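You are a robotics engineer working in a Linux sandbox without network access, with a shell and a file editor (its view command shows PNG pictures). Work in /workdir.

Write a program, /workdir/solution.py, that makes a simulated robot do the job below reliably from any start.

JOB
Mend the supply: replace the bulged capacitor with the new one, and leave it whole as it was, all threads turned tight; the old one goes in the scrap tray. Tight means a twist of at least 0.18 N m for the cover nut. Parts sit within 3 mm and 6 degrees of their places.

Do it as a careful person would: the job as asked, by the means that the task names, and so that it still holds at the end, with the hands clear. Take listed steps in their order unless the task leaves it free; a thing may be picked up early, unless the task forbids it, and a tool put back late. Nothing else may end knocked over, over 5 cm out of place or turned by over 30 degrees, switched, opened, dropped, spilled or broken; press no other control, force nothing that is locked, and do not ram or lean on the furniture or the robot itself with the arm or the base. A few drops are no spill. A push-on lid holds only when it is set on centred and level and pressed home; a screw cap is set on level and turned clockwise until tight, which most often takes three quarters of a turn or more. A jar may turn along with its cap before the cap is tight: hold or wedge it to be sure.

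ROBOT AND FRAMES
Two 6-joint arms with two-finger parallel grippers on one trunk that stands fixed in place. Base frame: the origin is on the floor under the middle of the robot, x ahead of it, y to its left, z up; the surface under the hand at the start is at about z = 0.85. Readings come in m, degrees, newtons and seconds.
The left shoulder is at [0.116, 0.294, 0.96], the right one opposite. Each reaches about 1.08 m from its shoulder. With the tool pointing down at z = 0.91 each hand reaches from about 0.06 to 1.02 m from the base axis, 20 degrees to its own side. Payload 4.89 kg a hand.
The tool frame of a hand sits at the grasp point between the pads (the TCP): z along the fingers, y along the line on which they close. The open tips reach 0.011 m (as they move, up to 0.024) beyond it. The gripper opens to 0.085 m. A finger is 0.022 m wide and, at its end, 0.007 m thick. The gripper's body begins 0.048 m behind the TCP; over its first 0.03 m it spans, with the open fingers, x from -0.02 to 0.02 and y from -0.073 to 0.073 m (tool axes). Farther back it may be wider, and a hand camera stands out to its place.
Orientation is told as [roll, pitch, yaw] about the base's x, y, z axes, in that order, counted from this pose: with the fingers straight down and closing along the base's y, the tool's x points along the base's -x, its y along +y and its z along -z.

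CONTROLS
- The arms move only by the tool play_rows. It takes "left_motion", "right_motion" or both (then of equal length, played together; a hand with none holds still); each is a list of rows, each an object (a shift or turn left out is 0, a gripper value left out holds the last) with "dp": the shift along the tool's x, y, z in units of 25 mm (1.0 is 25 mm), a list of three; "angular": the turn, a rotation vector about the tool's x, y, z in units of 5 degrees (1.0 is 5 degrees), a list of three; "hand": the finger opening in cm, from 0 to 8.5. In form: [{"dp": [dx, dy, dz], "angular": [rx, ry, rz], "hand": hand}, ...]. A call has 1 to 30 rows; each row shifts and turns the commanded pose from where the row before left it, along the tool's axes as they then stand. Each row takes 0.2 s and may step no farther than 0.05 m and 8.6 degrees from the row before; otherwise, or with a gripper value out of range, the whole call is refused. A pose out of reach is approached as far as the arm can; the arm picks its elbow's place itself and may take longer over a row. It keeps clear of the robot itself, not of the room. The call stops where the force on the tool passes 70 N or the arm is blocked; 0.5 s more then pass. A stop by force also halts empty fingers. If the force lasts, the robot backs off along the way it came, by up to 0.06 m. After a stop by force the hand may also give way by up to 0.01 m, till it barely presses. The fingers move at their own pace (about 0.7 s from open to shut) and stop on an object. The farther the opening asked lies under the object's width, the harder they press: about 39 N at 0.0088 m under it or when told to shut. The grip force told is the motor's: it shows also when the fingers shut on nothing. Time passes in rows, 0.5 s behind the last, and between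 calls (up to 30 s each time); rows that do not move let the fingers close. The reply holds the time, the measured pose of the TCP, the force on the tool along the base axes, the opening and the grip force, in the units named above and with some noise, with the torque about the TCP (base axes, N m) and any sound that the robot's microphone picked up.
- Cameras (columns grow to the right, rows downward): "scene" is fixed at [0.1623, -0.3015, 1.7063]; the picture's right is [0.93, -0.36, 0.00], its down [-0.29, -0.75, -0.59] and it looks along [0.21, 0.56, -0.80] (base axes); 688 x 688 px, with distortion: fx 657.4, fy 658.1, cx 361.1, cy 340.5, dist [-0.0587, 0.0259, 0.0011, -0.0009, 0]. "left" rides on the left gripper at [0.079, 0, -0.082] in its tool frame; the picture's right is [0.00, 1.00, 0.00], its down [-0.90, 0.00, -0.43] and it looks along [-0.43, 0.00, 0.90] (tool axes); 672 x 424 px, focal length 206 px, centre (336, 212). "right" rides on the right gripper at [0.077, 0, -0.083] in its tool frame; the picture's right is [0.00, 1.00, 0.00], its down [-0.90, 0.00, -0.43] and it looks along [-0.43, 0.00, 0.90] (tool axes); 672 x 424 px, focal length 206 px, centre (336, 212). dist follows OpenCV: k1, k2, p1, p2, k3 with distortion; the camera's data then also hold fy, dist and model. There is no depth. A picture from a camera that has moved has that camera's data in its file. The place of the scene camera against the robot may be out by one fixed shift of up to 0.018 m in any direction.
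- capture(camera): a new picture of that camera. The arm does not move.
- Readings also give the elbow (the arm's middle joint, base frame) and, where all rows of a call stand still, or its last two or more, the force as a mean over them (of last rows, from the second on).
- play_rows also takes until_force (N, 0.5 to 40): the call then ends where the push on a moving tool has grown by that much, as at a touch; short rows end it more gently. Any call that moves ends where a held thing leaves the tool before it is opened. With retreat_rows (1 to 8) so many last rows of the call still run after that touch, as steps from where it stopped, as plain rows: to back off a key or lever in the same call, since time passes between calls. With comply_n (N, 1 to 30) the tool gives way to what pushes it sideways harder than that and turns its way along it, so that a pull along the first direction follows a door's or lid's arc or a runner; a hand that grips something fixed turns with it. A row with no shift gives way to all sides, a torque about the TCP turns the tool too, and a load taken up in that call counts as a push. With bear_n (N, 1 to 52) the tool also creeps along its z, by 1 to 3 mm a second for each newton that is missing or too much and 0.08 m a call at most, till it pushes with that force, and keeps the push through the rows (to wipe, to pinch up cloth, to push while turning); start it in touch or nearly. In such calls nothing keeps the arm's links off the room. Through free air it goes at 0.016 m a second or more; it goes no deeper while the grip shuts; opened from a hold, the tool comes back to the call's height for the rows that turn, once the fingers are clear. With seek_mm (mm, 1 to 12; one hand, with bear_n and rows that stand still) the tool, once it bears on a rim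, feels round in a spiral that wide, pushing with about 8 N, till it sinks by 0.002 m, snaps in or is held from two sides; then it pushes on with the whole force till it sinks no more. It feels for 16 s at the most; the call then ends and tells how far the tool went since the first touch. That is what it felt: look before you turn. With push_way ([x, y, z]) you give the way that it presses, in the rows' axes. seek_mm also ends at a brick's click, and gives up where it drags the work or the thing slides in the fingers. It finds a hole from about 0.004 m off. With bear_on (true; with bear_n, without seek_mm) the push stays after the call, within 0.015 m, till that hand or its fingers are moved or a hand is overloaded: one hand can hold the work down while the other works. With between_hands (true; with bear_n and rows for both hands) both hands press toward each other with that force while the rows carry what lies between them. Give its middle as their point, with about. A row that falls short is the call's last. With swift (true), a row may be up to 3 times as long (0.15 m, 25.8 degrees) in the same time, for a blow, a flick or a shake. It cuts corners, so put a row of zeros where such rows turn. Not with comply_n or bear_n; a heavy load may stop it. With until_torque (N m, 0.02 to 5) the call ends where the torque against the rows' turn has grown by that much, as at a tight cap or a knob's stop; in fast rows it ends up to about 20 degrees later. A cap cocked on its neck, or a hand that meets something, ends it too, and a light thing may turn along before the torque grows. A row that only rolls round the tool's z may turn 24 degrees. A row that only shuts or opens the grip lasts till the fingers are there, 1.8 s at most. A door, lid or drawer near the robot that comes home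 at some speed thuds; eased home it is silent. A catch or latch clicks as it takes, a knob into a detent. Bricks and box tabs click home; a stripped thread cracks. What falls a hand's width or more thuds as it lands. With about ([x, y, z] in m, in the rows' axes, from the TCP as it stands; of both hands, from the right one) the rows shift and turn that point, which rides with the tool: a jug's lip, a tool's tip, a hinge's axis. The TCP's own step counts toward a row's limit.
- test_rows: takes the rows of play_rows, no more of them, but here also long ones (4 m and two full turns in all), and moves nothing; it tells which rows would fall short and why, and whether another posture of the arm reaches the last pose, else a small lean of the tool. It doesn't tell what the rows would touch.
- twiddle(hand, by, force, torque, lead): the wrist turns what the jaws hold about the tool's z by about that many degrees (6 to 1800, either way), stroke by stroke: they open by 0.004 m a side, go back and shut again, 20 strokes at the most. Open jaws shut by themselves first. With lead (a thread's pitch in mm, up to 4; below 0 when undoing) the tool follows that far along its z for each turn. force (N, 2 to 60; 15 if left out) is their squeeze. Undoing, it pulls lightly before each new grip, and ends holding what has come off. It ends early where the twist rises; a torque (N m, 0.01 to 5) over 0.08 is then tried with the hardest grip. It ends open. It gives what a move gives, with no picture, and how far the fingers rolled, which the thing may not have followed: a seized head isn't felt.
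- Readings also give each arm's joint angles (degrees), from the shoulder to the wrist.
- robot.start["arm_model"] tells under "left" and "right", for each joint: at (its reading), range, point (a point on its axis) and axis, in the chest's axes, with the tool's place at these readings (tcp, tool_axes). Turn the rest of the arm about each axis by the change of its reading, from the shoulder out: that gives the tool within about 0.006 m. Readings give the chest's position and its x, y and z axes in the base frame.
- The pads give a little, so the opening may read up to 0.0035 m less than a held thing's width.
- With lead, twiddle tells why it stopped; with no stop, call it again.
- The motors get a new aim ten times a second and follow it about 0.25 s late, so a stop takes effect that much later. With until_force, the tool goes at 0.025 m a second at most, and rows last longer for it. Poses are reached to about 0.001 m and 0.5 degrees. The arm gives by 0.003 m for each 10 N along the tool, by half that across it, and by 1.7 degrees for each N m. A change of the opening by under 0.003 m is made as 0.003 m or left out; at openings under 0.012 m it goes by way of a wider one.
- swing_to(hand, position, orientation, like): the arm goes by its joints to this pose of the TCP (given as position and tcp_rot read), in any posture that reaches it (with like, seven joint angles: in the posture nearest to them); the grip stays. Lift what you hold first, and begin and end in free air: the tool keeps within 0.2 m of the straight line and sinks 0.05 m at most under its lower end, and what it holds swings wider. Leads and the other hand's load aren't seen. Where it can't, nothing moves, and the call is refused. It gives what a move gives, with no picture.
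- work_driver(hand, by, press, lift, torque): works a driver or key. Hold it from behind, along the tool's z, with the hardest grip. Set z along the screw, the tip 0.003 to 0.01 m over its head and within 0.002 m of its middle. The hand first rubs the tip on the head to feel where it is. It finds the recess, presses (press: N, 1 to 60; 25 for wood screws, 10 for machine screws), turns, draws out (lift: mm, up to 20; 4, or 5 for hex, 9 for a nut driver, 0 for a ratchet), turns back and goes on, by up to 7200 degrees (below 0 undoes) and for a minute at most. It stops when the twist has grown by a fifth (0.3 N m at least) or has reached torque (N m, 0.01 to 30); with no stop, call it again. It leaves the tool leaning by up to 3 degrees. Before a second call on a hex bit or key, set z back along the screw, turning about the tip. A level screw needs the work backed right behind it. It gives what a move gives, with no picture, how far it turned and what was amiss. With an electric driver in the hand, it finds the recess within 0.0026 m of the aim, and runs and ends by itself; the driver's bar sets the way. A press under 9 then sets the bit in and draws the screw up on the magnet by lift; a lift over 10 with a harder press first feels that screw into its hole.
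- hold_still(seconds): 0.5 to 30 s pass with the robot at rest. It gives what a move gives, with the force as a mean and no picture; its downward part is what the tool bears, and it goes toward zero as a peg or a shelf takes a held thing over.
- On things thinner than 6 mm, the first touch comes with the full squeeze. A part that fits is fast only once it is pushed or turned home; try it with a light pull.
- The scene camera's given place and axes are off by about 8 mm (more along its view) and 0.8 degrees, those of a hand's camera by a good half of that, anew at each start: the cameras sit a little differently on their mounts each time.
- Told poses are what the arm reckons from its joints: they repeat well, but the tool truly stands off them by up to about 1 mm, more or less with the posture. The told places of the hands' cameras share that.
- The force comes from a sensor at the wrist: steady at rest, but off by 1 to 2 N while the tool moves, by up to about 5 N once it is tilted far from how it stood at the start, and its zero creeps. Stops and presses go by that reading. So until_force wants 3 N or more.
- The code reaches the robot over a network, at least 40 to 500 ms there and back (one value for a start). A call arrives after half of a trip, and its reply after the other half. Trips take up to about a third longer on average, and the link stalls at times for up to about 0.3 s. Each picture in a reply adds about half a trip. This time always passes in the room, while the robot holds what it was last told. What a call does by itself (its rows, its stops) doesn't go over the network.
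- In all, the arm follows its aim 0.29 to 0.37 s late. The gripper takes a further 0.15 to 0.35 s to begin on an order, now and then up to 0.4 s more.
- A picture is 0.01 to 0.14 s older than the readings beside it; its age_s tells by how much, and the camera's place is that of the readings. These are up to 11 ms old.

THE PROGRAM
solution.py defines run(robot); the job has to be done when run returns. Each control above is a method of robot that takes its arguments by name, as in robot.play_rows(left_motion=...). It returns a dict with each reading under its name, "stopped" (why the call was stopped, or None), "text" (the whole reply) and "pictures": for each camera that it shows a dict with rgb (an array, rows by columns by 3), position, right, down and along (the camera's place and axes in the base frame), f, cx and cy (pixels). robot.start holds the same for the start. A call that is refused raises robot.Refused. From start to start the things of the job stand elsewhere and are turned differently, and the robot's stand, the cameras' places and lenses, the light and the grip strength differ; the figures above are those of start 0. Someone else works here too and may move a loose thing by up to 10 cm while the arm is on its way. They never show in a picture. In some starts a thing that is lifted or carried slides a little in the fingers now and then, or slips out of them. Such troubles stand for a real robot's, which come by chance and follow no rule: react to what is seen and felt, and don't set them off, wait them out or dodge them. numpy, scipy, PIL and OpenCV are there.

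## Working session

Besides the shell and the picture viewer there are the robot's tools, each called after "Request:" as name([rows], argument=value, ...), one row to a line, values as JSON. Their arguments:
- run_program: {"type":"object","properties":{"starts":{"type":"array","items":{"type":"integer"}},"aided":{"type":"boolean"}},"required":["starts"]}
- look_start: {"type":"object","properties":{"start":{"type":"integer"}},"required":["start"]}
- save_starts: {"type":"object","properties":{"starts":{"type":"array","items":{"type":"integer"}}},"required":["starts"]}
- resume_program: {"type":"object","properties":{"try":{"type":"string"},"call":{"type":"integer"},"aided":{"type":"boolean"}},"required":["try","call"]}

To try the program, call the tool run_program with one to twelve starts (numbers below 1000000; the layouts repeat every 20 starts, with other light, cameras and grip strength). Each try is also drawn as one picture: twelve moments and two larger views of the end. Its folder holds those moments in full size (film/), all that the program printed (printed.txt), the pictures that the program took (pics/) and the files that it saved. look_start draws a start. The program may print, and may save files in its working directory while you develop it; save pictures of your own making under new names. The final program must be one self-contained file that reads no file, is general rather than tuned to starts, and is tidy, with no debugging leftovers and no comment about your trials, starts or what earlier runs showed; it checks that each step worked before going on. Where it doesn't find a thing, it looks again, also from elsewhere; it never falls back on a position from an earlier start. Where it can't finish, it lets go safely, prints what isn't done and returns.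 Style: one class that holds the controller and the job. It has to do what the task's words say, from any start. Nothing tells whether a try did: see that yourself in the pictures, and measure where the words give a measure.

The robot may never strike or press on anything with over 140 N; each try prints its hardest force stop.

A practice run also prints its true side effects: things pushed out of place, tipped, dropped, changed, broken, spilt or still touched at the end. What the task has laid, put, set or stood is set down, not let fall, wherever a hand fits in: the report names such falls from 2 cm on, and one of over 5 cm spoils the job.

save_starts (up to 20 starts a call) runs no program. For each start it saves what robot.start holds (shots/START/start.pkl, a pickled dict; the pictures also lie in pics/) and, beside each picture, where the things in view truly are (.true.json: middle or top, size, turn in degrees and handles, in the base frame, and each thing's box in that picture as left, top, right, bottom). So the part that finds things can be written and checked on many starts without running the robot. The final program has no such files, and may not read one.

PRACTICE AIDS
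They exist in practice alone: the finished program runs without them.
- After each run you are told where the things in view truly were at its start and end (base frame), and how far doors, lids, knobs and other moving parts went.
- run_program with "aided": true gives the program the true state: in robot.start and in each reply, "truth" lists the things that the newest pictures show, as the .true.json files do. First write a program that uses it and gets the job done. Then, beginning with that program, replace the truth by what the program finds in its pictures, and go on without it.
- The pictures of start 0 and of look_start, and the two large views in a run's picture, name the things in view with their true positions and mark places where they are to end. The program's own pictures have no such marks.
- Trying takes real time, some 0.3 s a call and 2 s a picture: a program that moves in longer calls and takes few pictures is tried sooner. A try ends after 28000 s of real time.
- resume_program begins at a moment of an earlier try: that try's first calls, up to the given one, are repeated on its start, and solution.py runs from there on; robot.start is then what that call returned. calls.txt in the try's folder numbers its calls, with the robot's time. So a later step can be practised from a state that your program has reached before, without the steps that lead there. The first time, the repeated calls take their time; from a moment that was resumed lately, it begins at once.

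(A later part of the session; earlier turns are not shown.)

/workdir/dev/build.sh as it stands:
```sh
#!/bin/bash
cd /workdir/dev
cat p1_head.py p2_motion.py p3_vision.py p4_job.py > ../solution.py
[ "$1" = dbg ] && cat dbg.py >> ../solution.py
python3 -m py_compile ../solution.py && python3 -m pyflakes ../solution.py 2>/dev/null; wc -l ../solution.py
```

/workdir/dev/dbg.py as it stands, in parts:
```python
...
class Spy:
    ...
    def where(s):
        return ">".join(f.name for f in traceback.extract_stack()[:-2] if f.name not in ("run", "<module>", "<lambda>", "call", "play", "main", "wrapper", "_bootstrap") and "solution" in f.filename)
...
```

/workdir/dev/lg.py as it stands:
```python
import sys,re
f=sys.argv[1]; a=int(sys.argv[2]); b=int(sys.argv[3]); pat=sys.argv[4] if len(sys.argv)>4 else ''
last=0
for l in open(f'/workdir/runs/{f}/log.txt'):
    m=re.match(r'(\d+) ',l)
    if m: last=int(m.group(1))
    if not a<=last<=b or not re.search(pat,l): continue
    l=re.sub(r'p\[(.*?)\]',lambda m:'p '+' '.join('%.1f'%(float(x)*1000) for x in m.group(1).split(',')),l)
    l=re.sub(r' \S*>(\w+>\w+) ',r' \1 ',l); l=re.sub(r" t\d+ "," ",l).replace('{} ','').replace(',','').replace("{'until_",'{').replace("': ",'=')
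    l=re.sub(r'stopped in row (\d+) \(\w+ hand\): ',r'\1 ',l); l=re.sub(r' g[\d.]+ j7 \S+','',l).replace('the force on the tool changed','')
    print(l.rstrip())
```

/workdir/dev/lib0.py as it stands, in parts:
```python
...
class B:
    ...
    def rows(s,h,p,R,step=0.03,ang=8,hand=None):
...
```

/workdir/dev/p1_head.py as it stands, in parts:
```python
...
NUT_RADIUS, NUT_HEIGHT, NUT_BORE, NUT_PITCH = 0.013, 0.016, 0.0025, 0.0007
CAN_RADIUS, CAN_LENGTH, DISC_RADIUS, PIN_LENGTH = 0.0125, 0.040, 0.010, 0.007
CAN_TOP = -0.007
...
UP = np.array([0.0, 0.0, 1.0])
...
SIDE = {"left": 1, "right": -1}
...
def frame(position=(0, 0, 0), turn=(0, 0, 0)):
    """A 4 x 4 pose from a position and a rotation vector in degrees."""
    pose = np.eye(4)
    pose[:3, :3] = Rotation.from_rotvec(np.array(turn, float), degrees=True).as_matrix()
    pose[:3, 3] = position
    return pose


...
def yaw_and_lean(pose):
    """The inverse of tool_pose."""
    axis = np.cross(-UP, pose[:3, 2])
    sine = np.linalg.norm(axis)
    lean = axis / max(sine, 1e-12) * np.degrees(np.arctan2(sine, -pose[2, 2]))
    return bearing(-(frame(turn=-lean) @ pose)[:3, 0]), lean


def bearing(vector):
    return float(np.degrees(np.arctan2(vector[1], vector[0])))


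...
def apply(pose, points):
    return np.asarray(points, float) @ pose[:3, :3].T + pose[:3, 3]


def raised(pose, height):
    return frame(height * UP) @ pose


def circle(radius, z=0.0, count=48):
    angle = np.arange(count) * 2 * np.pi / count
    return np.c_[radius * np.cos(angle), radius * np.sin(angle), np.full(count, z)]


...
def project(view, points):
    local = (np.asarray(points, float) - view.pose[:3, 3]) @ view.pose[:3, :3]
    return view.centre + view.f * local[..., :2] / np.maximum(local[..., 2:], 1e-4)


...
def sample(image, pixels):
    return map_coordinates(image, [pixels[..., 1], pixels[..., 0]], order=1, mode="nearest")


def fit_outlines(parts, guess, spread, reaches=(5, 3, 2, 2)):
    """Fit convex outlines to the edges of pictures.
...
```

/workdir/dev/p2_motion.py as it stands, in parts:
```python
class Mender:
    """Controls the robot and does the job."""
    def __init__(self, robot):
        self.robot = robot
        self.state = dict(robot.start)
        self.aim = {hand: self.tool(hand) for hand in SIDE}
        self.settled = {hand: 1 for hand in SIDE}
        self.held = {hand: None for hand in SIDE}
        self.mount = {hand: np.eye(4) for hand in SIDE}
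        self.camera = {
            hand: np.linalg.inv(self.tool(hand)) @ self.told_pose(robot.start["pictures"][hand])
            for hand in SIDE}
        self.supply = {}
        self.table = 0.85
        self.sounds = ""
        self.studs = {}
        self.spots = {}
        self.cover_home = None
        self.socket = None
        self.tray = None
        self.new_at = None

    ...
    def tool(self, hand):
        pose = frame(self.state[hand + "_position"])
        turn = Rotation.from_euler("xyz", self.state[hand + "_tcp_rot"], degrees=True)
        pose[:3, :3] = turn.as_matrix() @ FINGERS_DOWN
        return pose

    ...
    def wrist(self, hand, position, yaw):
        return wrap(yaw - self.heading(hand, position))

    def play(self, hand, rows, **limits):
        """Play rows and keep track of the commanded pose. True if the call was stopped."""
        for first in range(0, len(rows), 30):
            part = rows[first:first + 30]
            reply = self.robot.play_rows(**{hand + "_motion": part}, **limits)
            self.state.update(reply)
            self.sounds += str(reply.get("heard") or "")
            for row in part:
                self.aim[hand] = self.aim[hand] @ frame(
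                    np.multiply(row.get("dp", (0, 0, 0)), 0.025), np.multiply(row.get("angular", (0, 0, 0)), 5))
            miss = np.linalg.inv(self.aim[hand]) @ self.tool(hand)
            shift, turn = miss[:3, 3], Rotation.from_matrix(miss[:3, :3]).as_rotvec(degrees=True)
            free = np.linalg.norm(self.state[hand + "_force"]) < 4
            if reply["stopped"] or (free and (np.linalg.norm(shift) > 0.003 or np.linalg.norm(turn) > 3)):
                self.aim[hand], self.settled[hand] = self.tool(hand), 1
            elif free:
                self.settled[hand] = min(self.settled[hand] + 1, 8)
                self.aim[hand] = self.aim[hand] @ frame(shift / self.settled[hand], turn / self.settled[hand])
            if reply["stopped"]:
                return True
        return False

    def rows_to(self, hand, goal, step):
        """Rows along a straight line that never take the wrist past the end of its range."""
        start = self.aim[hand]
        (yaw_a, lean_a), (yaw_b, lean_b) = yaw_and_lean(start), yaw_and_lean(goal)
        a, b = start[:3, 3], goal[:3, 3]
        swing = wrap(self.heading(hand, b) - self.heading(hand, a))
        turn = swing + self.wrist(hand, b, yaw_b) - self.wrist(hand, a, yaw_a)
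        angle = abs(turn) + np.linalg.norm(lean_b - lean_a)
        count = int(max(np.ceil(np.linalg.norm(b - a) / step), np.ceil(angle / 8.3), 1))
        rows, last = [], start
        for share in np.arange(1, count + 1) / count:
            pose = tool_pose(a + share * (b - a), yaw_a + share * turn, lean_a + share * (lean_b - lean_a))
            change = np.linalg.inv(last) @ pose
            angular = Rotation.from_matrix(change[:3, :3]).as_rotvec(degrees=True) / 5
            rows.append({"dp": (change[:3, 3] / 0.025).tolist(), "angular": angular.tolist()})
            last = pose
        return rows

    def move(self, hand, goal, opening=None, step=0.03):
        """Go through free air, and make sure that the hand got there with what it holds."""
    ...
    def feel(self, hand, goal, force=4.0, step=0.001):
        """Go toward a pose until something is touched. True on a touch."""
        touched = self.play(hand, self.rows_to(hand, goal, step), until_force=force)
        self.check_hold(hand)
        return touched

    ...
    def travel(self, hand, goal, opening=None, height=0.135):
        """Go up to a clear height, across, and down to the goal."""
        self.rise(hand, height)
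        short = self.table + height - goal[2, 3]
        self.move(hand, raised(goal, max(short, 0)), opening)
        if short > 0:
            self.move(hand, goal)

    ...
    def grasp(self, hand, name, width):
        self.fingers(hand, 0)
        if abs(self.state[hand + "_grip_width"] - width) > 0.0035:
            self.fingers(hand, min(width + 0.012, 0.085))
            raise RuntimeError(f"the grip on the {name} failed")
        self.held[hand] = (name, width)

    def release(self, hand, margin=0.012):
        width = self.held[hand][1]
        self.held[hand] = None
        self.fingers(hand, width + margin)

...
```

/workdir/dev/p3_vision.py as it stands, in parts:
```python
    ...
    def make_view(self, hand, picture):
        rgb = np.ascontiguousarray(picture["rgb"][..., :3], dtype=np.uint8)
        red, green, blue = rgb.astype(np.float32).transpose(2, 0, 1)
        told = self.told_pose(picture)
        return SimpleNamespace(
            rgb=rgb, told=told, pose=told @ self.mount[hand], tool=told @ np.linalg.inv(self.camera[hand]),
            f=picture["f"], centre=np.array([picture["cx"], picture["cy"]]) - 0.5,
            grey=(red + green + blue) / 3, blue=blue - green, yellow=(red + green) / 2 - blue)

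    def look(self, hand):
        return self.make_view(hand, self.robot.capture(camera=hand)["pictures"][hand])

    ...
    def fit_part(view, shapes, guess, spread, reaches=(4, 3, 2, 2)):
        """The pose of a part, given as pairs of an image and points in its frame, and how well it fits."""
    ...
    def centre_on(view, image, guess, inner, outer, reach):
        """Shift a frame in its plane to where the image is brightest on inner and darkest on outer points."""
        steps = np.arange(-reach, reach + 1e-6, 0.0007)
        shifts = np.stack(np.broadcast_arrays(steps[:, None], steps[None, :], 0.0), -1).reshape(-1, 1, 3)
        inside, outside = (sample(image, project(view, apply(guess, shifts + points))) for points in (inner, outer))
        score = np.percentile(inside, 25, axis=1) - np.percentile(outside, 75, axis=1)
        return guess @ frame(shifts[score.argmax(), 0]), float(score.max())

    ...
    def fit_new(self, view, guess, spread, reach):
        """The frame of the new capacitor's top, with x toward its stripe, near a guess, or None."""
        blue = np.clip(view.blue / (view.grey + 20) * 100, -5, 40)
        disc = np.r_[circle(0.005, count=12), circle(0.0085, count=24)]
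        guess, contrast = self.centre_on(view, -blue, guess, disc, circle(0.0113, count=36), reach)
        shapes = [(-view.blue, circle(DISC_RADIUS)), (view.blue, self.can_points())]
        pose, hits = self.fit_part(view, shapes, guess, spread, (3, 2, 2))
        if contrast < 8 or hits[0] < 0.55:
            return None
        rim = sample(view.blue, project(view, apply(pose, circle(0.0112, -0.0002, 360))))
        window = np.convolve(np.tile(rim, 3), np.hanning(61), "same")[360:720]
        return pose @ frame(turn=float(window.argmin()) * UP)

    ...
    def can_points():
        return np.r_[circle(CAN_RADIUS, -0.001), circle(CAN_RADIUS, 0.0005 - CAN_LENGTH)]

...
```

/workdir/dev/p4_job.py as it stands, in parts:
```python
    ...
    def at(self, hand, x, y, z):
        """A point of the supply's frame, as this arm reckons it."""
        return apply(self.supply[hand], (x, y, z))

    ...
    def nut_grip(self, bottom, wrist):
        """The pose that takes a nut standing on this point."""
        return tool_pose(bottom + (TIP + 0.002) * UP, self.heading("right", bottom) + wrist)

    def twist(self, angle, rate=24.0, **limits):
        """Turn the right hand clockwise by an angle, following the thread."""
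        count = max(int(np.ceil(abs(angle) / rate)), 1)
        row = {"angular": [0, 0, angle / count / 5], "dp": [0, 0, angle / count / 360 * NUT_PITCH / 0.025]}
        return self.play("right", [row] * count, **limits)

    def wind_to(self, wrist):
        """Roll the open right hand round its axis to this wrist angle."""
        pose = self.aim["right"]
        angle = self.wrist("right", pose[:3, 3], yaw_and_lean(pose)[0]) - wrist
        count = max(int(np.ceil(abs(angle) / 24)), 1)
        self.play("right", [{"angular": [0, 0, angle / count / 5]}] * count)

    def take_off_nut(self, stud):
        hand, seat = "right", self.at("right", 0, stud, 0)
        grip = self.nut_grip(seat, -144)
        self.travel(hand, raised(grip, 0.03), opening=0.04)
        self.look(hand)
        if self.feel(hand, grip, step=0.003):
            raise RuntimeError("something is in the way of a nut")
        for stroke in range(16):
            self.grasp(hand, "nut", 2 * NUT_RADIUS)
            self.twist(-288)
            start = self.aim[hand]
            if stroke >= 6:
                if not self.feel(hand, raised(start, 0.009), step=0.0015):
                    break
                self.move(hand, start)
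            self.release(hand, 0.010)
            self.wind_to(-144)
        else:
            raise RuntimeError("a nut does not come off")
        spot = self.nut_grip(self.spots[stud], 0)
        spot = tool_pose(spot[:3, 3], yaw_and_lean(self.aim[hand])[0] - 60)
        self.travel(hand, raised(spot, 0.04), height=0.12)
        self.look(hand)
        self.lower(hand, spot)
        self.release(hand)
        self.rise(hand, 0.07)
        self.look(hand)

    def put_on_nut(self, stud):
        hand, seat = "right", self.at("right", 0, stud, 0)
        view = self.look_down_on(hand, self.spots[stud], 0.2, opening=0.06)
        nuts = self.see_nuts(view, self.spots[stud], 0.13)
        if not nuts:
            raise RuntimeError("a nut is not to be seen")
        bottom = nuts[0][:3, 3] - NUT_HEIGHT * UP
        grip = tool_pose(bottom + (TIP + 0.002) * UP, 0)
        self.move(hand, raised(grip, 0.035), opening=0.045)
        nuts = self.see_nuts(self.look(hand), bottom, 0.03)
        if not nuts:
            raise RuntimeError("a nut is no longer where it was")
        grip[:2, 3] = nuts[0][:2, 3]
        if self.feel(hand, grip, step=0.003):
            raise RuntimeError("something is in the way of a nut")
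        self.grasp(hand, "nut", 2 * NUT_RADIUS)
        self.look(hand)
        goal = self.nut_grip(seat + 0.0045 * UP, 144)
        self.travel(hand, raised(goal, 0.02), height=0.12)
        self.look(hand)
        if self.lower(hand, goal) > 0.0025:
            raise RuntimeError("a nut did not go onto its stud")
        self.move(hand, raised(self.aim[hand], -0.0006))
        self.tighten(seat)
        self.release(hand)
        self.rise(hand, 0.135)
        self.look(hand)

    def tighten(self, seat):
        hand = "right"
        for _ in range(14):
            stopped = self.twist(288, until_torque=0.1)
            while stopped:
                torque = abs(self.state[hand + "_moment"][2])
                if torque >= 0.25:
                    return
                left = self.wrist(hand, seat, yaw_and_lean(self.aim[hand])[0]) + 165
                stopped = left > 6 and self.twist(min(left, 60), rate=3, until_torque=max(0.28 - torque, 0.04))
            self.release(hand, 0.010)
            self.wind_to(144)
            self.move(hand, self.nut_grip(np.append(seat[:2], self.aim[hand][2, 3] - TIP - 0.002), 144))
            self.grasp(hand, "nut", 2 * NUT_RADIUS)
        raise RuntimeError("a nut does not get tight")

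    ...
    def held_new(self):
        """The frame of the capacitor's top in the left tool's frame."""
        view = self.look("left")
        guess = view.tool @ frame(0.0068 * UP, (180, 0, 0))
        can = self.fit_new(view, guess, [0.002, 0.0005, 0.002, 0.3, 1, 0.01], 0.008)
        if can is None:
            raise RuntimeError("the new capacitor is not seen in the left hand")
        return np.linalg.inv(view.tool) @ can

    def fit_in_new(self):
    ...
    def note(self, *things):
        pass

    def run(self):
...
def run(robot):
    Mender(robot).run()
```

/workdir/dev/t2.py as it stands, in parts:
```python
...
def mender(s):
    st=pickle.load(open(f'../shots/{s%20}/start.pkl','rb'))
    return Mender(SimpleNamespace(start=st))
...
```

View /workdir/dev/m.png

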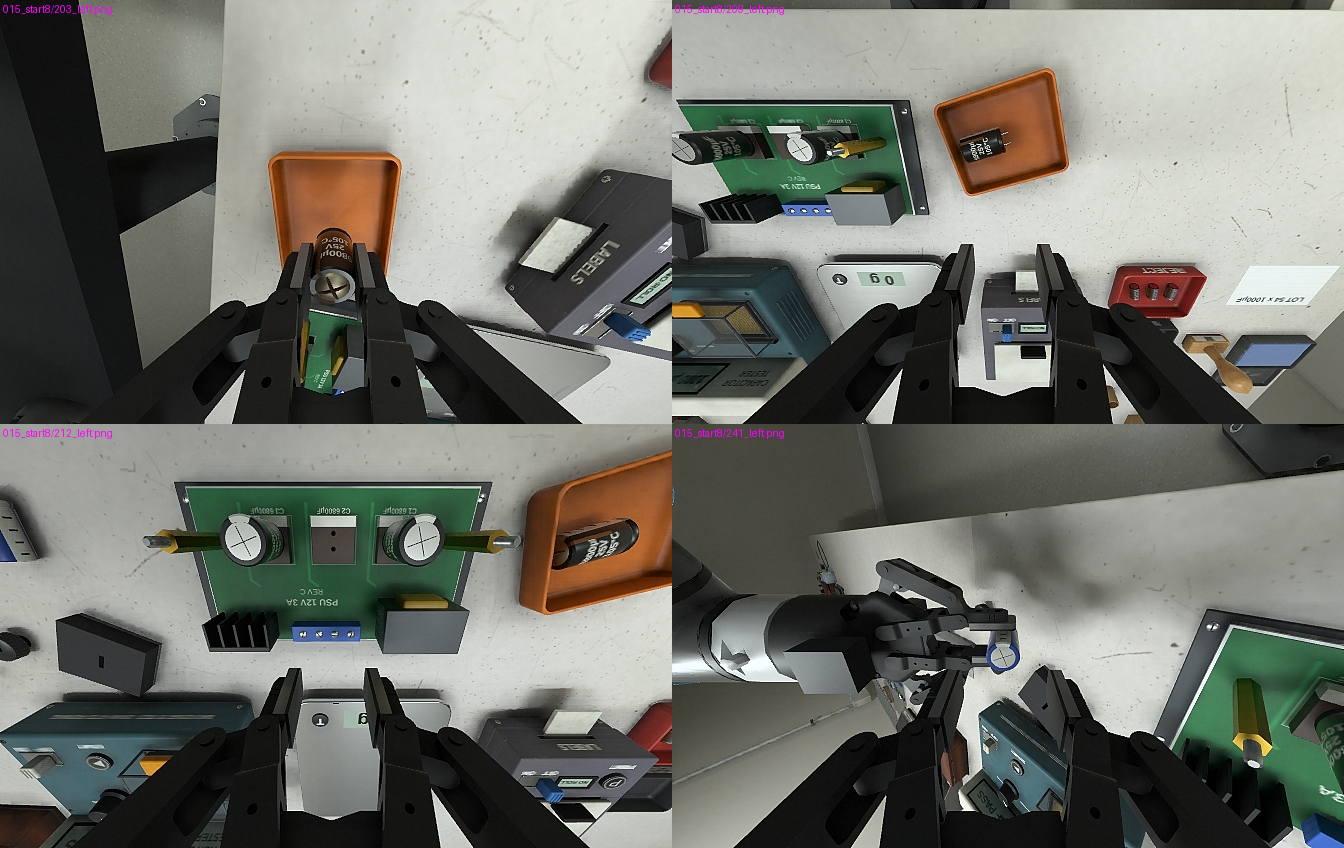

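```bash
cd /workdir/dev
cat > R.py <<'EOF'
import glob, json, time, pickle, sys, os, re
os.chdir('/workdir/dev')
exec(''.join(open(f).read() for f in ('p1_head.py','p2_motion.py','p3_vision.py','p4_job.py')))
import v0
from PIL import Image
np.set_printoptions(precision=2,suppress=True,linewidth=200)
def load(run):
    d=pickle.load(open(f'../runs/{run}/rec.pkl','rb')); s=int(run.split('start')[1])
    st=pickle.load(open(f'../shots/{s%20}/start.pkl','rb'))
    m=Mender(SimpleNamespace(start=st)); m.__dict__.update(d['m']); m.truth0=d['truth']; m.rec=d['rec']
    fs=[f for f in sorted(glob.glob(f'../runs/{run}/pics/*.png'),key=lambda f:int(os.path.basename(f).split('_')[0])) if not os.path.basename(f).startswith('000')]
    caps=[r for r in d['rec'] if r['name']=='capture']
    assert len(fs)==len(caps),(len(fs),len(caps))
    P=[SimpleNamespace(n=r['n'],where=r['where'],hand=r['hand'],file=f,truth=r['o'].get('truth')) for r,f in zip(caps,fs)]
    return m,P
def view(m,p): return m.make_view(p.hand,v0.load(p.file))
def toolat(m,n,h):
    r=[r for r in m.rec if r['n']<=n and r['name']!='capture'][-1]; m.state.update(r['o']); return m.tool(h)
def crop(v,uv,half=45,s=4,draw=()):
    u,w=int(uv[0]),int(uv[1]); im=cv2.copyMakeBorder(v.rgb,half,half,half,half,0)[w:w+2*half,u:u+2*half]
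    im=cv2.resize(im,None,fx=s,fy=s,interpolation=cv2.INTER_CUBIC)
    for pts,col in draw:
        for q in (np.atleast_2d(pts)-[u-half,w-half]+.5)*s: cv2.circle(im,(int(q[0]),int(q[1])),1,col,-1)
    return im
def tile(ims,cols,out='m2.png',labels=None):
    ims=[np.ascontiguousarray(i) for i in ims]
    if labels:
        for i,l in zip(ims,labels): cv2.putText(i,str(l),(3,12),0,.42,(255,0,255),1)
    while len(ims)%cols: ims.append(ims[0]*0)
    Image.fromarray(np.vstack([np.hstack(ims[i:i+cols]) for i in range(0,len(ims),cols)]).astype(np.uint8)).save(out)
def show6(T): return np.r_[T[:3,3]*1e3,Rotation.from_matrix(T[:3,:3]).as_rotvec(degrees=True)]
EOF
cat > t3.py <<'EOF'
from R import *
m,P=load('015_start8'); p=P[-1]; v=view(m,p)
g=toolat(m,p.n,'right')@frame((0.008 - CAN_LENGTH, 0, .8769-.862), (0, -90, 0))
blue = np.clip(v.blue / (v.grey + 20) * 100, -5, 40)
disc = np.r_[circle(0.005, count=12), circle(0.0085, count=24)]
g2,c=m.centre_on(v,-blue,g,disc,circle(0.0113,count=36),.012); print(c,show6(np.linalg.inv(g)@g2))
pose,h=m.fit_part(v,[(-v.blue,circle(DISC_RADIUS)),(v.blue,m.can_points())],g2,[.002,.002,.002,2,2,.01],(3,2,2)); print(h,show6(np.linalg.inv(g)@pose))
uv=project(v,g[:3,3]); D=lambda T:[(project(v,apply(T,circle(DISC_RADIUS))),(255,0,0)),(project(v,apply(T,m.can_points())),(0,255,0))]
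b=SimpleNamespace(rgb=np.repeat(np.clip(v.blue*3+60,0,255).astype(np.uint8)[...,None],3,2))
tile([crop(v,uv,40,4,D(g)),crop(v,uv,40,4,D(g2)),crop(v,uv,40,4,D(pose)),crop(b,uv,40,4)],4)
EOF
python3 t3.py
```

```text
35.78121566772461 [-0.8 -0.8 -0.  -0.   0.  -0. ]
[0.25, 0.5454545454545454] [-1.23 -2.57 -1.04  0.32 -0.3  -0.  ]
```

View /workdir/dev/m2.png

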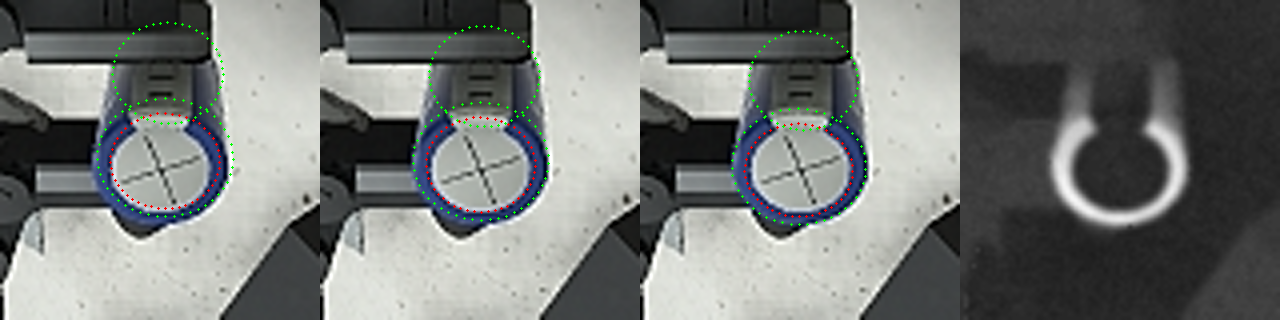

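```bash
cd /workdir/dev; cat > t4.py <<'EOF'
from R import *
m,P=load('015_start8'); 
ims=[]
for p in P:
    if p.where.startswith('scrap_old>look_down_on') and p.n in (154,175):
        v=view(m,p)
        for y in (-.046,.046):
            g=m.supply['left']@frame((0,y,CAN_TOP))
            x,h=fit_outlines([(v.rgb[...,0].astype(np.float32),lambda x:project(v,apply(g,circle(x[2])+[x[0],x[1],0])))],[0,0,.0093],[.003,.003,.003],(3,2,2)); print(p.n,y,x*1e3,h)
p=P[-1]; v=view(m,p); g=toolat(m,p.n,'right')@frame((0.008 - CAN_LENGTH, 0, .8769-.862), (0, -90, 0))@frame((-.001,-.0015,0))
red=v.rgb[...,0].astype(np.float32)
x,h=fit_outlines([(red,lambda x:project(v,apply(g,circle(x[2])+[x[0],x[1],0])))],[0,0,.0093],[.003,.003,.003],(3,2,2)); print(x*1e3,h)
# in hand, exploration pictures
for f in ('006_start8/pics/192_left.png','007_start8/pics/202_left.png','007_start8/pics/204_left.png'):
    v=m.make_view('left',v0.load('../runs/'+f)); red=v.rgb[...,0].astype(np.float32)
    g=v.tool@frame(0.0068*UP,(180,0,0))
    blue = np.clip(v.blue / (v.grey + 20) * 100, -5, 40)
    g2,c=m.centre_on(v,-blue,g,np.r_[circle(0.005, count=12), circle(0.008, count=24)],circle(0.011,count=36),.008)
    for R in (.0091,.0093,.0095):
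        pose,h=m.fit_part(v,[(red,circle(R)),(v.blue,m.can_points())],g2,[0.002, 0.0005, 0.002, 0.3, 1, 0.01],(3,2,2)); print(R,h,show6(np.linalg.inv(g)@pose))
        if R==.0093: ims.append(crop(v,project(v,apply(g,(0,0,-.015))),45,5,[(project(v,apply(pose,circle(R))),(255,0,0)),(project(v,apply(pose,m.can_points())),(0,255,0))]))
tile(ims,3)
EOF
python3 t4.py
```

```text
154 -0.046 [0.04 0.25 9.03] [0.9137931034482759]
154 0.046 [ 0.04 -0.    9.  ] [0.896551724137931]
175 -0.046 [0.18 0.19 9.04] [0.8961038961038961]
175 0.046 [ 0.2  -0.19  9.01] [0.8571428571428571]
[ 0.12 -0.31  9.11] [0.8333333333333334]
0.0091 [0.873015873015873, 0.5039370078740157] [-0.93 -0.24 -0.47  0.23 -0.06 -0.  ]
0.0093 [0.8888888888888888, 0.5275590551181102] [-1.49 -0.29 -1.02  0.24 -0.48  0.  ]
0.0095 [0.875, 0.4881889763779528] [-2.   -0.35 -1.49  0.26 -0.9   0.  ]
0.0091 [0.8571428571428571, 0.5546875] [-0.38 -0.23  0.14  0.22  0.05 -0.  ]
0.0093 [0.859375, 0.5546875] [-0.83 -0.22 -0.29  0.21 -0.32  0.  ]
0.0095 [0.7384615384615385, 0.5546875] [-1.09 -0.18 -0.51  0.18 -0.55  0.  ]
0.0091 [0.873015873015873, 0.4375] [-0.57 -0.29 -0.08  0.13  0.03  0.  ]
0.0093 [0.875, 0.4296875] [-1.06 -0.3  -0.56  0.12 -0.35  0.  ]
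0.0095 [0.8615384615384616, 0.4330708661417323] [-1.4  -0.29 -0.89  0.11 -0.61  0.  ]
```

View /workdir/dev/m2.png

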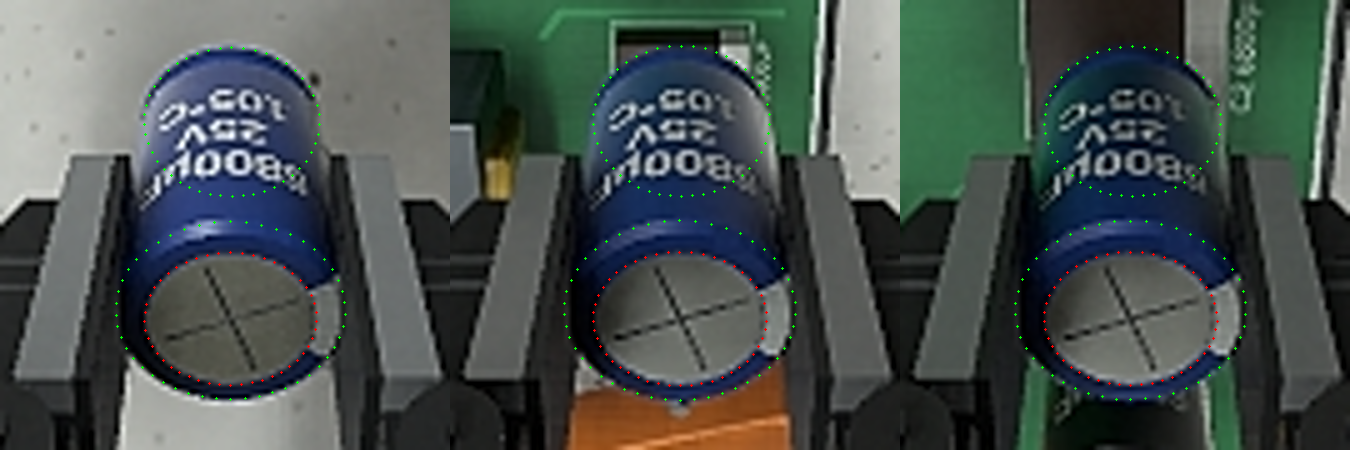

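```bash
cd /workdir/dev; python3 - <<'EOF'
import re
def sub(f,a,b,cnt=1):
    s=open(f).read(); assert a in s,(f,a); open(f,'w').write(s.replace(a,b) if cnt==0 else s.replace(a,b,cnt))
def between(f,a,b,new):
    s=open(f).read(); i=s.index(a); j=s.index(b,i); open(f,'w').write(s[:i]+new+s[j:])
sub('p1_head.py','0.0125, 0.040, 0.010, 0.007','0.0125, 0.040, 0.009, 0.007')
sub('p2_motion.py',"        self.settled = {hand: 1 for hand in SIDE}\n","")
between('p2_motion.py','            miss = np.linalg.inv(self.aim[hand]) @ self.tool(hand)','        return False','''            astray = np.linalg.norm(self.aim[hand][:3, 3] - self.tool(hand)[:3, 3]) > 0.003
            if reply["stopped"] or (astray and np.linalg.norm(self.state[hand + "_force"]) < 4):
                self.aim[hand] = self.tool(hand)
            if reply["stopped"]:
                return True
''')
between('p2_motion.py','            change = np.linalg.inv(last) @ pose','        return rows','''            change = np.linalg.inv(last) @ pose
            shift = np.round(change[:3, 3], 4)  # the robot takes shifts in tenths of a millimetre
            angular = Rotation.from_matrix(change[:3, :3]).as_rotvec(degrees=True)
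            rows.append({"dp": (shift / 0.025).tolist(), "angular": (angular / 5).tolist()})
            last = last @ frame(shift, angular)
''')
sub('p3_vision.py',"grey=(red + green + blue) / 3,","red=red, grey=(red + green + blue) / 3,")
between('p3_vision.py','        disc = np.r_[circle(0.005, count=12), circle(0.0085','        window =','''        disc = np.r_[circle(0.004, count=12), circle(0.007, count=24)]
        guess, contrast = self.centre_on(view, -blue, guess, disc, circle(0.0108, count=36), reach)
        shapes = [(view.red, circle(DISC_RADIUS)), (view.blue - 0.4 * view.red, self.can_points())]
        pose, hits = self.fit_part(view, shapes, guess, spread, (3, 2, 2))
        if contrast < 8 or hits[0] < 0.5:
            return None
        rim = sample(view.blue, project(view, apply(pose, circle(0.0105, 0, 360))))
''')
between('p4_job.py','    def twist(self','        spot = self.nut_grip(self.spots[stud], 0)','''    def twist(self, angle, rate=24.0, **limits):
        """Turn the right hand clockwise by an angle. True if that was stopped."""
        count = max(int(np.ceil(abs(angle) / rate)), 1)
        return self.play("right", [{"angular": [0, 0, angle / count / 5]}] * count, **limits)

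    def regrip(self, bottom, wrist):
        """Open round a nut, wind the wrist back and take the nut again."""
        hand = "right"
        self.held[hand] = None
        now = self.wrist(hand, bottom, yaw_and_lean(self.aim[hand])[0])
        count = max(int(np.ceil(abs(now - wrist) / 24)), 1)
        self.play(hand, [{"hand": 3.6}] + self.rows_to(hand, self.nut_grip(bottom, now), 0.003)
                  + [{"angular": [0, 0, (now - wrist) / count / 5]}] * count)
        self.grasp(hand, "nut", 2 * NUT_RADIUS)

    def take_off_nut(self, stud):
        hand, seat = "right", self.at("right", 0, stud, 0)
        grip = self.nut_grip(seat, -144)
        self.travel(hand, raised(grip, 0.03), opening=0.04)
        self.look(hand)
        if self.feel(hand, grip, step=0.003):
            raise RuntimeError("something is in the way of a nut")
        self.grasp(hand, "nut", 2 * NUT_RADIUS)
        for stroke in range(1, 17):
            self.twist(-288)
            if stroke >= 7 and not self.feel(hand, raised(self.aim[hand], 0.009), step=0.0015):
                break
            self.regrip(seat + min(0.8 * stroke * NUT_PITCH, 0.0045) * UP, -144)
        else:
            raise RuntimeError("a nut does not come off")
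''')
between('p4_job.py','        self.move(hand, raised(self.aim[hand], -0.0006))','        self.release(hand)','''        self.move(hand, raised(self.aim[hand], -0.0008))
        self.tighten(seat)
''')
between('p4_job.py','        for _ in range(14):\n            stopped = self.twist','            while stopped','''        for stroke in range(1, 15):
            stopped = self.twist(288, until_torque=0.1)
''')
between('p4_job.py','            self.release(hand, 0.010)\n            self.wind_to(144)','        raise RuntimeError("a nut does not get tight")','''            self.regrip(seat + max(0.004 - 0.8 * stroke * NUT_PITCH, 0) * UP, 144)
''')
sub('p4_job.py','''        return np.linalg.inv(view.tool) @ can
''','''        self.note("held", show6(np.linalg.inv(guess) @ can))
        return np.linalg.inv(view.tool) @ can
''')
open('dbg.py','a').write('''def show6(T):
    y = bearing(T[:3, 0]); T = T @ frame(turn=-y * UP)
    return np.round(np.r_[T[:3,3]*1e3, Rotation.from_matrix(T[:3,:3]).as_rotvec(degrees=True)[:2], y], 2)
''')
open('ed.py','w').write('''def sub(f,a,b,cnt=1):
    s=open(f).read(); assert a in s,(f,a); open(f,'w').write(s.replace(a,b) if cnt==0 else s.replace(a,b,cnt))
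def between(f,a,b,new):
    s=open(f).read(); i=s.index(a); j=s.index(b,i); open(f,'w').write(s[:i]+new+s[j:])
''')
EOF
./build.sh dbg
```

```text
931 ../solution.py
```

Request:
run_program(starts=[8,12,16,1], aided=true)

```text
start 8: the program ran to its end; ended at 485 s after 217 calls; force stops 0; side effects: ps cover is still touched; picture: runs/018_start8/film.png
truly, at the start (base frame, m): capacitor cover middle [0.466, 0.01, 0.908], turned -90.0 degrees; smoothing capacitor middle [0.466, 0.056, 0.89], turned -90.0 degrees; new capacitor middle [0.456, -0.234, 0.862], turned 175.0 degrees; smoothing capacitor middle [0.466, -0.036, 0.89], turned -90.0 degrees; cover nut middle [0.466, 0.092, 0.928], turned -90.0 degrees; cover nut middle [0.466, -0.072, 0.928], turned -90.0 degrees; bulged capacitor middle [0.466, 0.01, 0.89], turned -90.0 degrees; scrap tray top [0.463, 0.216, 0.854], turned -74.0 degrees; tester switch middle [0.655, -0.263, 0.908], slid to 0.0 (shut 0.0, open 0.014); print key middle [0.681, 0.285, 0.907], slid to -0.0 (shut 0.0, open 0.002); printer switch middle [0.683, 0.217, 0.913], slid to 0.0 (shut 0.0, open 0.014); tester start key middle [0.658, -0.215, 0.902], slid to -0.0 (shut 0.0, open 0.002); tester dial middle [0.718, -0.225, 0.909], turned to 0.0 degrees (shut 0.0, open 120.0); tester cover middle [0.664, -0.128, 0.92], turned to -0.0 degrees (shut 0.0, open 100.0); printer lid middle [0.753, 0.25, 0.908], turned to -0.0 degrees (shut 0.0, open 100.0); small foam holder middle [0.566, -0.202, 0.86], turned -117.0 degrees
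truly, at the end (base frame, m): capacitor cover middle [0.465, 0.009, 0.918], turned -90.0 degrees; smoothing capacitor middle [0.466, 0.056, 0.89], turned -90.0 degrees; new capacitor middle [0.466, 0.01, 0.89], turned -90.0 degrees; smoothing capacitor middle [0.466, -0.036, 0.89], turned -90.0 degrees; cover nut middle [0.481, -0.323, 0.858], turned -6.0 degrees; cover nut middle [0.552, -0.293, 0.858], turned -7.0 degrees; bulged capacitor middle [0.466, 0.198, 0.867], turned 15.0 degrees; scrap tray top [0.463, 0.215, 0.854], turned -74.0 degrees; parts scale tare button middle [0.639, -0.005, 0.869], slid to -0.0 (shut 0.0, open 0.002); scrap tray middle [0.463, 0.215, 0.863], turned -74.0 degrees; tester cover middle [0.664, -0.128, 0.92], turned to -0.0 degrees (shut 0.0, open 100.0); small foam holder middle [0.566, -0.202, 0.86], turned -117.0 degrees; parts scale middle [0.725, 0.05, 0.859], turned -90.0 degrees; tester start key middle [0.658, -0.215, 0.902], slid to -0.0 (shut 0.0, open 0.002); printer switch middle [0.683, 0.217, 0.913], slid to 0.0 (shut 0.0, open 0.014); capacitor tester middle [0.71, -0.19, 0.9], turned -90.0 degrees
truly, parts that move: tester switch slides from 0 (shut) to 14 (open) mm: 0 at the start, 0 to 0 on the way, 0 at the end; print key slides from 0 (shut) to 2 (open) mm: -0 at the start, -0 to -0 on the way, -0 at the end; printer switch slides from 0 (shut) to 14 (open) mm: 0 at the start, 0 to 0 on the way, 0 at the end; tester start key slides from 0 (shut) to 2 (open) mm: -0 at the start, -0 to -0 on the way, -0 at the end; tester dial turns from 0 (shut) to 120 (open) degrees: 0 at the start, 0 to 0 on the way, 0 at the end; tester cover turns from 0 (shut) to 100 (open) degrees: -0 at the start, -0 to -0 on the way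, -0 at the end; printer lid turns from 0 (shut) to 100 (open) degrees: -0 at the start, -0 to -0 on the way, -0 at the end; parts scale tare button slides from 0 (shut) to 2 (open) mm: -0 at the start, -0 to -0 on the way, -0 at the end
Not done: put on the cover: the cover did not go onto its studs

start 12: the program ran to its end; ended at 507 s after 266 calls; force stops 0; side effects: none; picture: runs/018_start12/film.png
truly, at the start (base frame, m): capacitor cover middle [0.416, -0.04, 0.908], turned -90.0 degrees; smoothing capacitor middle [0.416, 0.006, 0.89], turned -90.0 degrees; new capacitor middle [0.515, -0.045, 0.862], turned 94.0 degrees; smoothing capacitor middle [0.416, -0.086, 0.89], turned -90.0 degrees; cover nut middle [0.416, 0.042, 0.928], turned -90.0 degrees; cover nut middle [0.416, -0.122, 0.928], turned -90.0 degrees; bulged capacitor middle [0.416, -0.04, 0.89], turned -90.0 degrees; scrap tray top [0.434, 0.211, 0.854], turned -99.0 degrees; tester cover middle [0.614, -0.178, 0.92], turned to -0.0 degrees (shut 0.0, open 100.0); tester start key middle [0.608, -0.265, 0.902], slid to -0.0 (shut 0.0, open 0.002); tester switch middle [0.605, -0.313, 0.908], slid to 0.0 (shut 0.0, open 0.014); tester dial middle [0.668, -0.275, 0.909], turned to 0.0 degrees (shut 0.0, open 120.0); capacitor tester middle [0.66, -0.24, 0.9], turned -90.0 degrees; print key middle [0.631, 0.235, 0.907], slid to -0.0 (shut 0.0, open 0.002); small foam holder middle [0.372, -0.255, 0.86], turned -66.0 degrees; printer switch middle [0.633, 0.167, 0.913], slid to 0.0 (shut 0.0, open 0.014)
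truly, at the end (base frame, m): capacitor cover middle [0.417, -0.041, 0.908], turned -90.0 degrees; smoothing capacitor middle [0.416, 0.006, 0.89], turned -90.0 degrees; new capacitor middle [0.416, -0.04, 0.89], turned -90.0 degrees; smoothing capacitor middle [0.416, -0.086, 0.89], turned -90.0 degrees; cover nut middle [0.464, -0.275, 0.858], turned -4.0 degrees; cover nut middle [0.455, -0.208, 0.858], turned -4.0 degrees; bulged capacitor middle [0.43, 0.191, 0.867], turned -9.0 degrees; scrap tray top [0.434, 0.211, 0.854], turned -99.0 degrees; small foam holder middle [0.372, -0.255, 0.86], turned -66.0 degrees; tester start key middle [0.608, -0.265, 0.902], slid to -0.0 (shut 0.0, open 0.002); tester switch middle [0.605, -0.313, 0.908], slid to 0.0 (shut 0.0, open 0.014); tester cover middle [0.614, -0.178, 0.92], turned to -0.0 degrees (shut 0.0, open 100.0); tester dial middle [0.668, -0.275, 0.909], turned to 0.0 degrees (shut 0.0, open 120.0); capacitor tester middle [0.66, -0.24, 0.9], turned -90.0 degrees; parts scale tare button middle [0.589, -0.055, 0.869], slid to -0.0 (shut 0.0, open 0.002); 1000 microfarad 16 volt radial capacitor middle [0.62, 0.401, 0.86], turned 0.0 degrees
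truly, parts that move: tester cover turns from 0 (shut) to 100 (open) degrees: -0 at the start, -0 to -0 on the way, -0 at the end; tester start key slides from 0 (shut) to 2 (open) mm: -0 at the start, -0 to -0 on the way, -0 at the end; tester switch slides from 0 (shut) to 14 (open) mm: 0 at the start, 0 to 0 on the way, 0 at the end; tester dial turns from 0 (shut) to 120 (open) degrees: 0 at the start, 0 to 0 on the way, 0 at the end; print key slides from 0 (shut) to 2 (open) mm: -0 at the start, -0 to -0 on the way, -0 at the end; printer switch slides from 0 (shut) to 14 (open) mm: 0 at the start, 0 to 0 on the way, 0 at the end; parts scale tare button slides from 0 (shut) to 2 (open) mm: -0 at the start, -0 to -0 on the way, -0 at the end; printer lid turns from 0 (shut) to 100 (open) degrees: -0 at the start, -0 to -0 on the way, -0 at the end
Not done: put on the first nut: a nut is no longer where it was

start 16: the program ran to its end; ended at 415 s after 193 calls; force stops 0; side effects: ps new is still touched; picture: runs/018_start16/film.png
truly, at the start (base frame, m): capacitor cover middle [0.366, 0.01, 0.908], turned -90.0 degrees; smoothing capacitor middle [0.366, 0.056, 0.89], turned -90.0 degrees; new capacitor middle [0.398, -0.164, 0.862], turned 141.0 degrees; smoothing capacitor middle [0.366, -0.036, 0.89], turned -90.0 degrees; cover nut middle [0.366, 0.092, 0.928], turned -90.0 degrees; cover nut middle [0.366, -0.072, 0.928], turned -90.0 degrees; bulged capacitor middle [0.366, 0.01, 0.89], turned -90.0 degrees; scrap tray top [0.39, 0.223, 0.854], turned 64.0 degrees; tester cover middle [0.564, -0.128, 0.92], turned to -0.0 degrees (shut 0.0, open 100.0); tester switch middle [0.555, -0.263, 0.908], slid to 0.0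 (shut 0.0, open 0.014); tester start key middle [0.558, -0.215, 0.902], slid to -0.0 (shut 0.0, open 0.002); tester dial middle [0.618, -0.225, 0.909], turned to 0.0 degrees (shut 0.0, open 120.0); printer switch middle [0.583, 0.217, 0.913], slid to 0.0 (shut 0.0, open 0.014); print key middle [0.581, 0.285, 0.907], slid to -0.0 (shut 0.0, open 0.002); capacitor tester middle [0.61, -0.19, 0.9], turned -90.0 degrees; printer lid middle [0.653, 0.25, 0.908], turned to -0.0 degrees (shut 0.0, open 100.0)
truly, at the end (base frame, m): capacitor cover middle [0.49, -0.435, 0.862], turned -90.0 degrees; smoothing capacitor middle [0.366, 0.056, 0.89], turned -90.0 degrees; new capacitor middle [0.365, 0.01, 0.911], turned -88.0 degrees; smoothing capacitor middle [0.366, -0.036, 0.89], turned -90.0 degrees; cover nut middle [0.399, -0.319, 0.858], turned -5.0 degrees; cover nut middle [0.329, -0.258, 0.858], turned -6.0 degrees; bulged capacitor middle [0.391, 0.224, 0.877], turned 64.0 degrees; scrap tray top [0.39, 0.223, 0.854], turned 64.0 degrees; parts scale tare button middle [0.539, -0.005, 0.869], slid to -0.0 (shut 0.0, open 0.002); scrap tray middle [0.39, 0.223, 0.863], turned 64.0 degrees; tester cover middle [0.564, -0.128, 0.92], turned to -0.0 degrees (shut 0.0, open 100.0); small foam holder middle [0.428, -0.225, 0.86], turned -124.0 degrees; parts scale middle [0.625, 0.05, 0.859], turned -90.0 degrees; tester start key middle [0.558, -0.215, 0.902], slid to -0.0 (shut 0.0, open 0.002); printer switch middle [0.583, 0.217, 0.913], slid to 0.0 (shut 0.0, open 0.014); capacitor tester middle [0.61, -0.19, 0.9], turned -90.0 degrees
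truly, parts that move: tester cover turns from 0 (shut) to 100 (open) degrees: -0 at the start, -0 to -0 on the way, -0 at the end; tester switch slides from 0 (shut) to 14 (open) mm: 0 at the start, 0 to 0 on the way, 0 at the end; tester start key slides from 0 (shut) to 2 (open) mm: -0 at the start, -0 to -0 on the way, -0 at the end; tester dial turns from 0 (shut) to 120 (open) degrees: 0 at the start, 0 to 0 on the way, 0 at the end; printer switch slides from 0 (shut) to 14 (open) mm: 0 at the start, 0 to 0 on the way, 0 at the end; print key slides from 0 (shut) to 2 (open) mm: -0 at the start, -0 to -0 on the way, -0 at the end; printer lid turns from 0 (shut) to 100 (open) degrees: -0 at the start, -0 to -0 on the way, -0 at the end; parts scale tare button slides from 0 (shut) to 2 (open) mm: -0 at the start, -0 to -0 on the way, -0 at the end
Not done: fit the new capacitor: the new capacitor is not seen in the left hand

start 1: the program ran to its end; ended at 390 s after 201 calls; force stops 0; side effects: none; picture: runs/018_start1/film.png
truly, at the start (base frame, m): capacitor cover middle [0.416, -0.04, 0.908], turned -90.0 degrees; smoothing capacitor middle [0.416, 0.006, 0.89], turned -90.0 degrees; new capacitor middle [0.329, -0.119, 0.862], turned -139.0 degrees; smoothing capacitor middle [0.416, -0.086, 0.89], turned -90.0 degrees; cover nut middle [0.416, 0.042, 0.928], turned -90.0 degrees; cover nut middle [0.416, -0.122, 0.928], turned -90.0 degrees; bulged capacitor middle [0.416, -0.04, 0.89], turned -90.0 degrees; scrap tray top [0.489, 0.191, 0.854], turned -111.0 degrees; tester switch middle [0.605, -0.313, 0.908], slid to 0.0 (shut 0.0, open 0.014); tester start key middle [0.608, -0.265, 0.902], slid to -0.0 (shut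 0.0, open 0.002); tester cover middle [0.614, -0.178, 0.92], turned to -0.0 degrees (shut 0.0, open 100.0); tester dial middle [0.668, -0.275, 0.909], turned to 0.0 degrees (shut 0.0, open 120.0); capacitor tester middle [0.66, -0.24, 0.9], turned -90.0 degrees; small foam holder middle [0.497, -0.226, 0.86], turned -96.0 degrees; print key middle [0.631, 0.235, 0.907], slid to -0.0 (shut 0.0, open 0.002); printer switch middle [0.633, 0.167, 0.913], slid to 0.0 (shut 0.0, open 0.014)
truly, at the end (base frame, m): capacitor cover middle [0.436, -0.43, 0.862], turned -90.0 degrees; smoothing capacitor middle [0.416, 0.006, 0.89], turned -90.0 degrees; new capacitor middle [0.348, -0.141, 0.863], turned -49.0 degrees; smoothing capacitor middle [0.416, -0.086, 0.89], turned -90.0 degrees; cover nut middle [0.407, -0.284, 0.858], turned -6.0 degrees; cover nut middle [0.408, -0.223, 0.858], turned -4.0 degrees; bulged capacitor middle [0.481, 0.175, 0.867], turned 158.0 degrees; scrap tray top [0.488, 0.19, 0.854], turned -111.0 degrees; tester switch middle [0.605, -0.313, 0.908], slid to 0.0 (shut 0.0, open 0.014); tester start key middle [0.608, -0.265, 0.902], slid to -0.0 (shut 0.0, open 0.002); small foam holder middle [0.497, -0.226, 0.86], turned -96.0 degrees; tester cover middle [0.614, -0.178, 0.92], turned to -0.0 degrees (shut 0.0, open 100.0); tester dial middle [0.668, -0.275, 0.909], turned to 0.0 degrees (shut 0.0, open 120.0); capacitor tester middle [0.66, -0.24, 0.9], turned -90.0 degrees; 1000 microfarad 16 volt radial capacitor middle [0.62, 0.401, 0.86], turned 0.0 degrees; 1000 microfarad 16 volt radial capacitor middle [0.62, 0.375, 0.86], turned 8.0 degrees
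truly, parts that move: tester switch slides from 0 (shut) to 14 (open) mm: 0 at the start, 0 to 0 on the way, 0 at the end; tester start key slides from 0 (shut) to 2 (open) mm: -0 at the start, -0 to -0 on the way, -0 at the end; tester cover turns from 0 (shut) to 100 (open) degrees: -0 at the start, -0 to -0 on the way, -0 at the end; tester dial turns from 0 (shut) to 120 (open) degrees: 0 at the start, 0 to 0 on the way, 0 at the end; print key slides from 0 (shut) to 2 (open) mm: -0 at the start, -0 to -0 on the way, -0 at the end; printer switch slides from 0 (shut) to 14 (open) mm: 0 at the start, 0 to 0 on the way, 0 at the end; parts scale tare button slides from 0 (shut) to 2 (open) mm: -0 at the start, -0 to -0 on the way, -0 at the end; printer lid turns from 0 (shut) to 100 (open) degrees: -0 at the start, -0 to -0 on the way, -0 at the end
Not done: fit the new capacitor: the new capacitor is not to be seen
```

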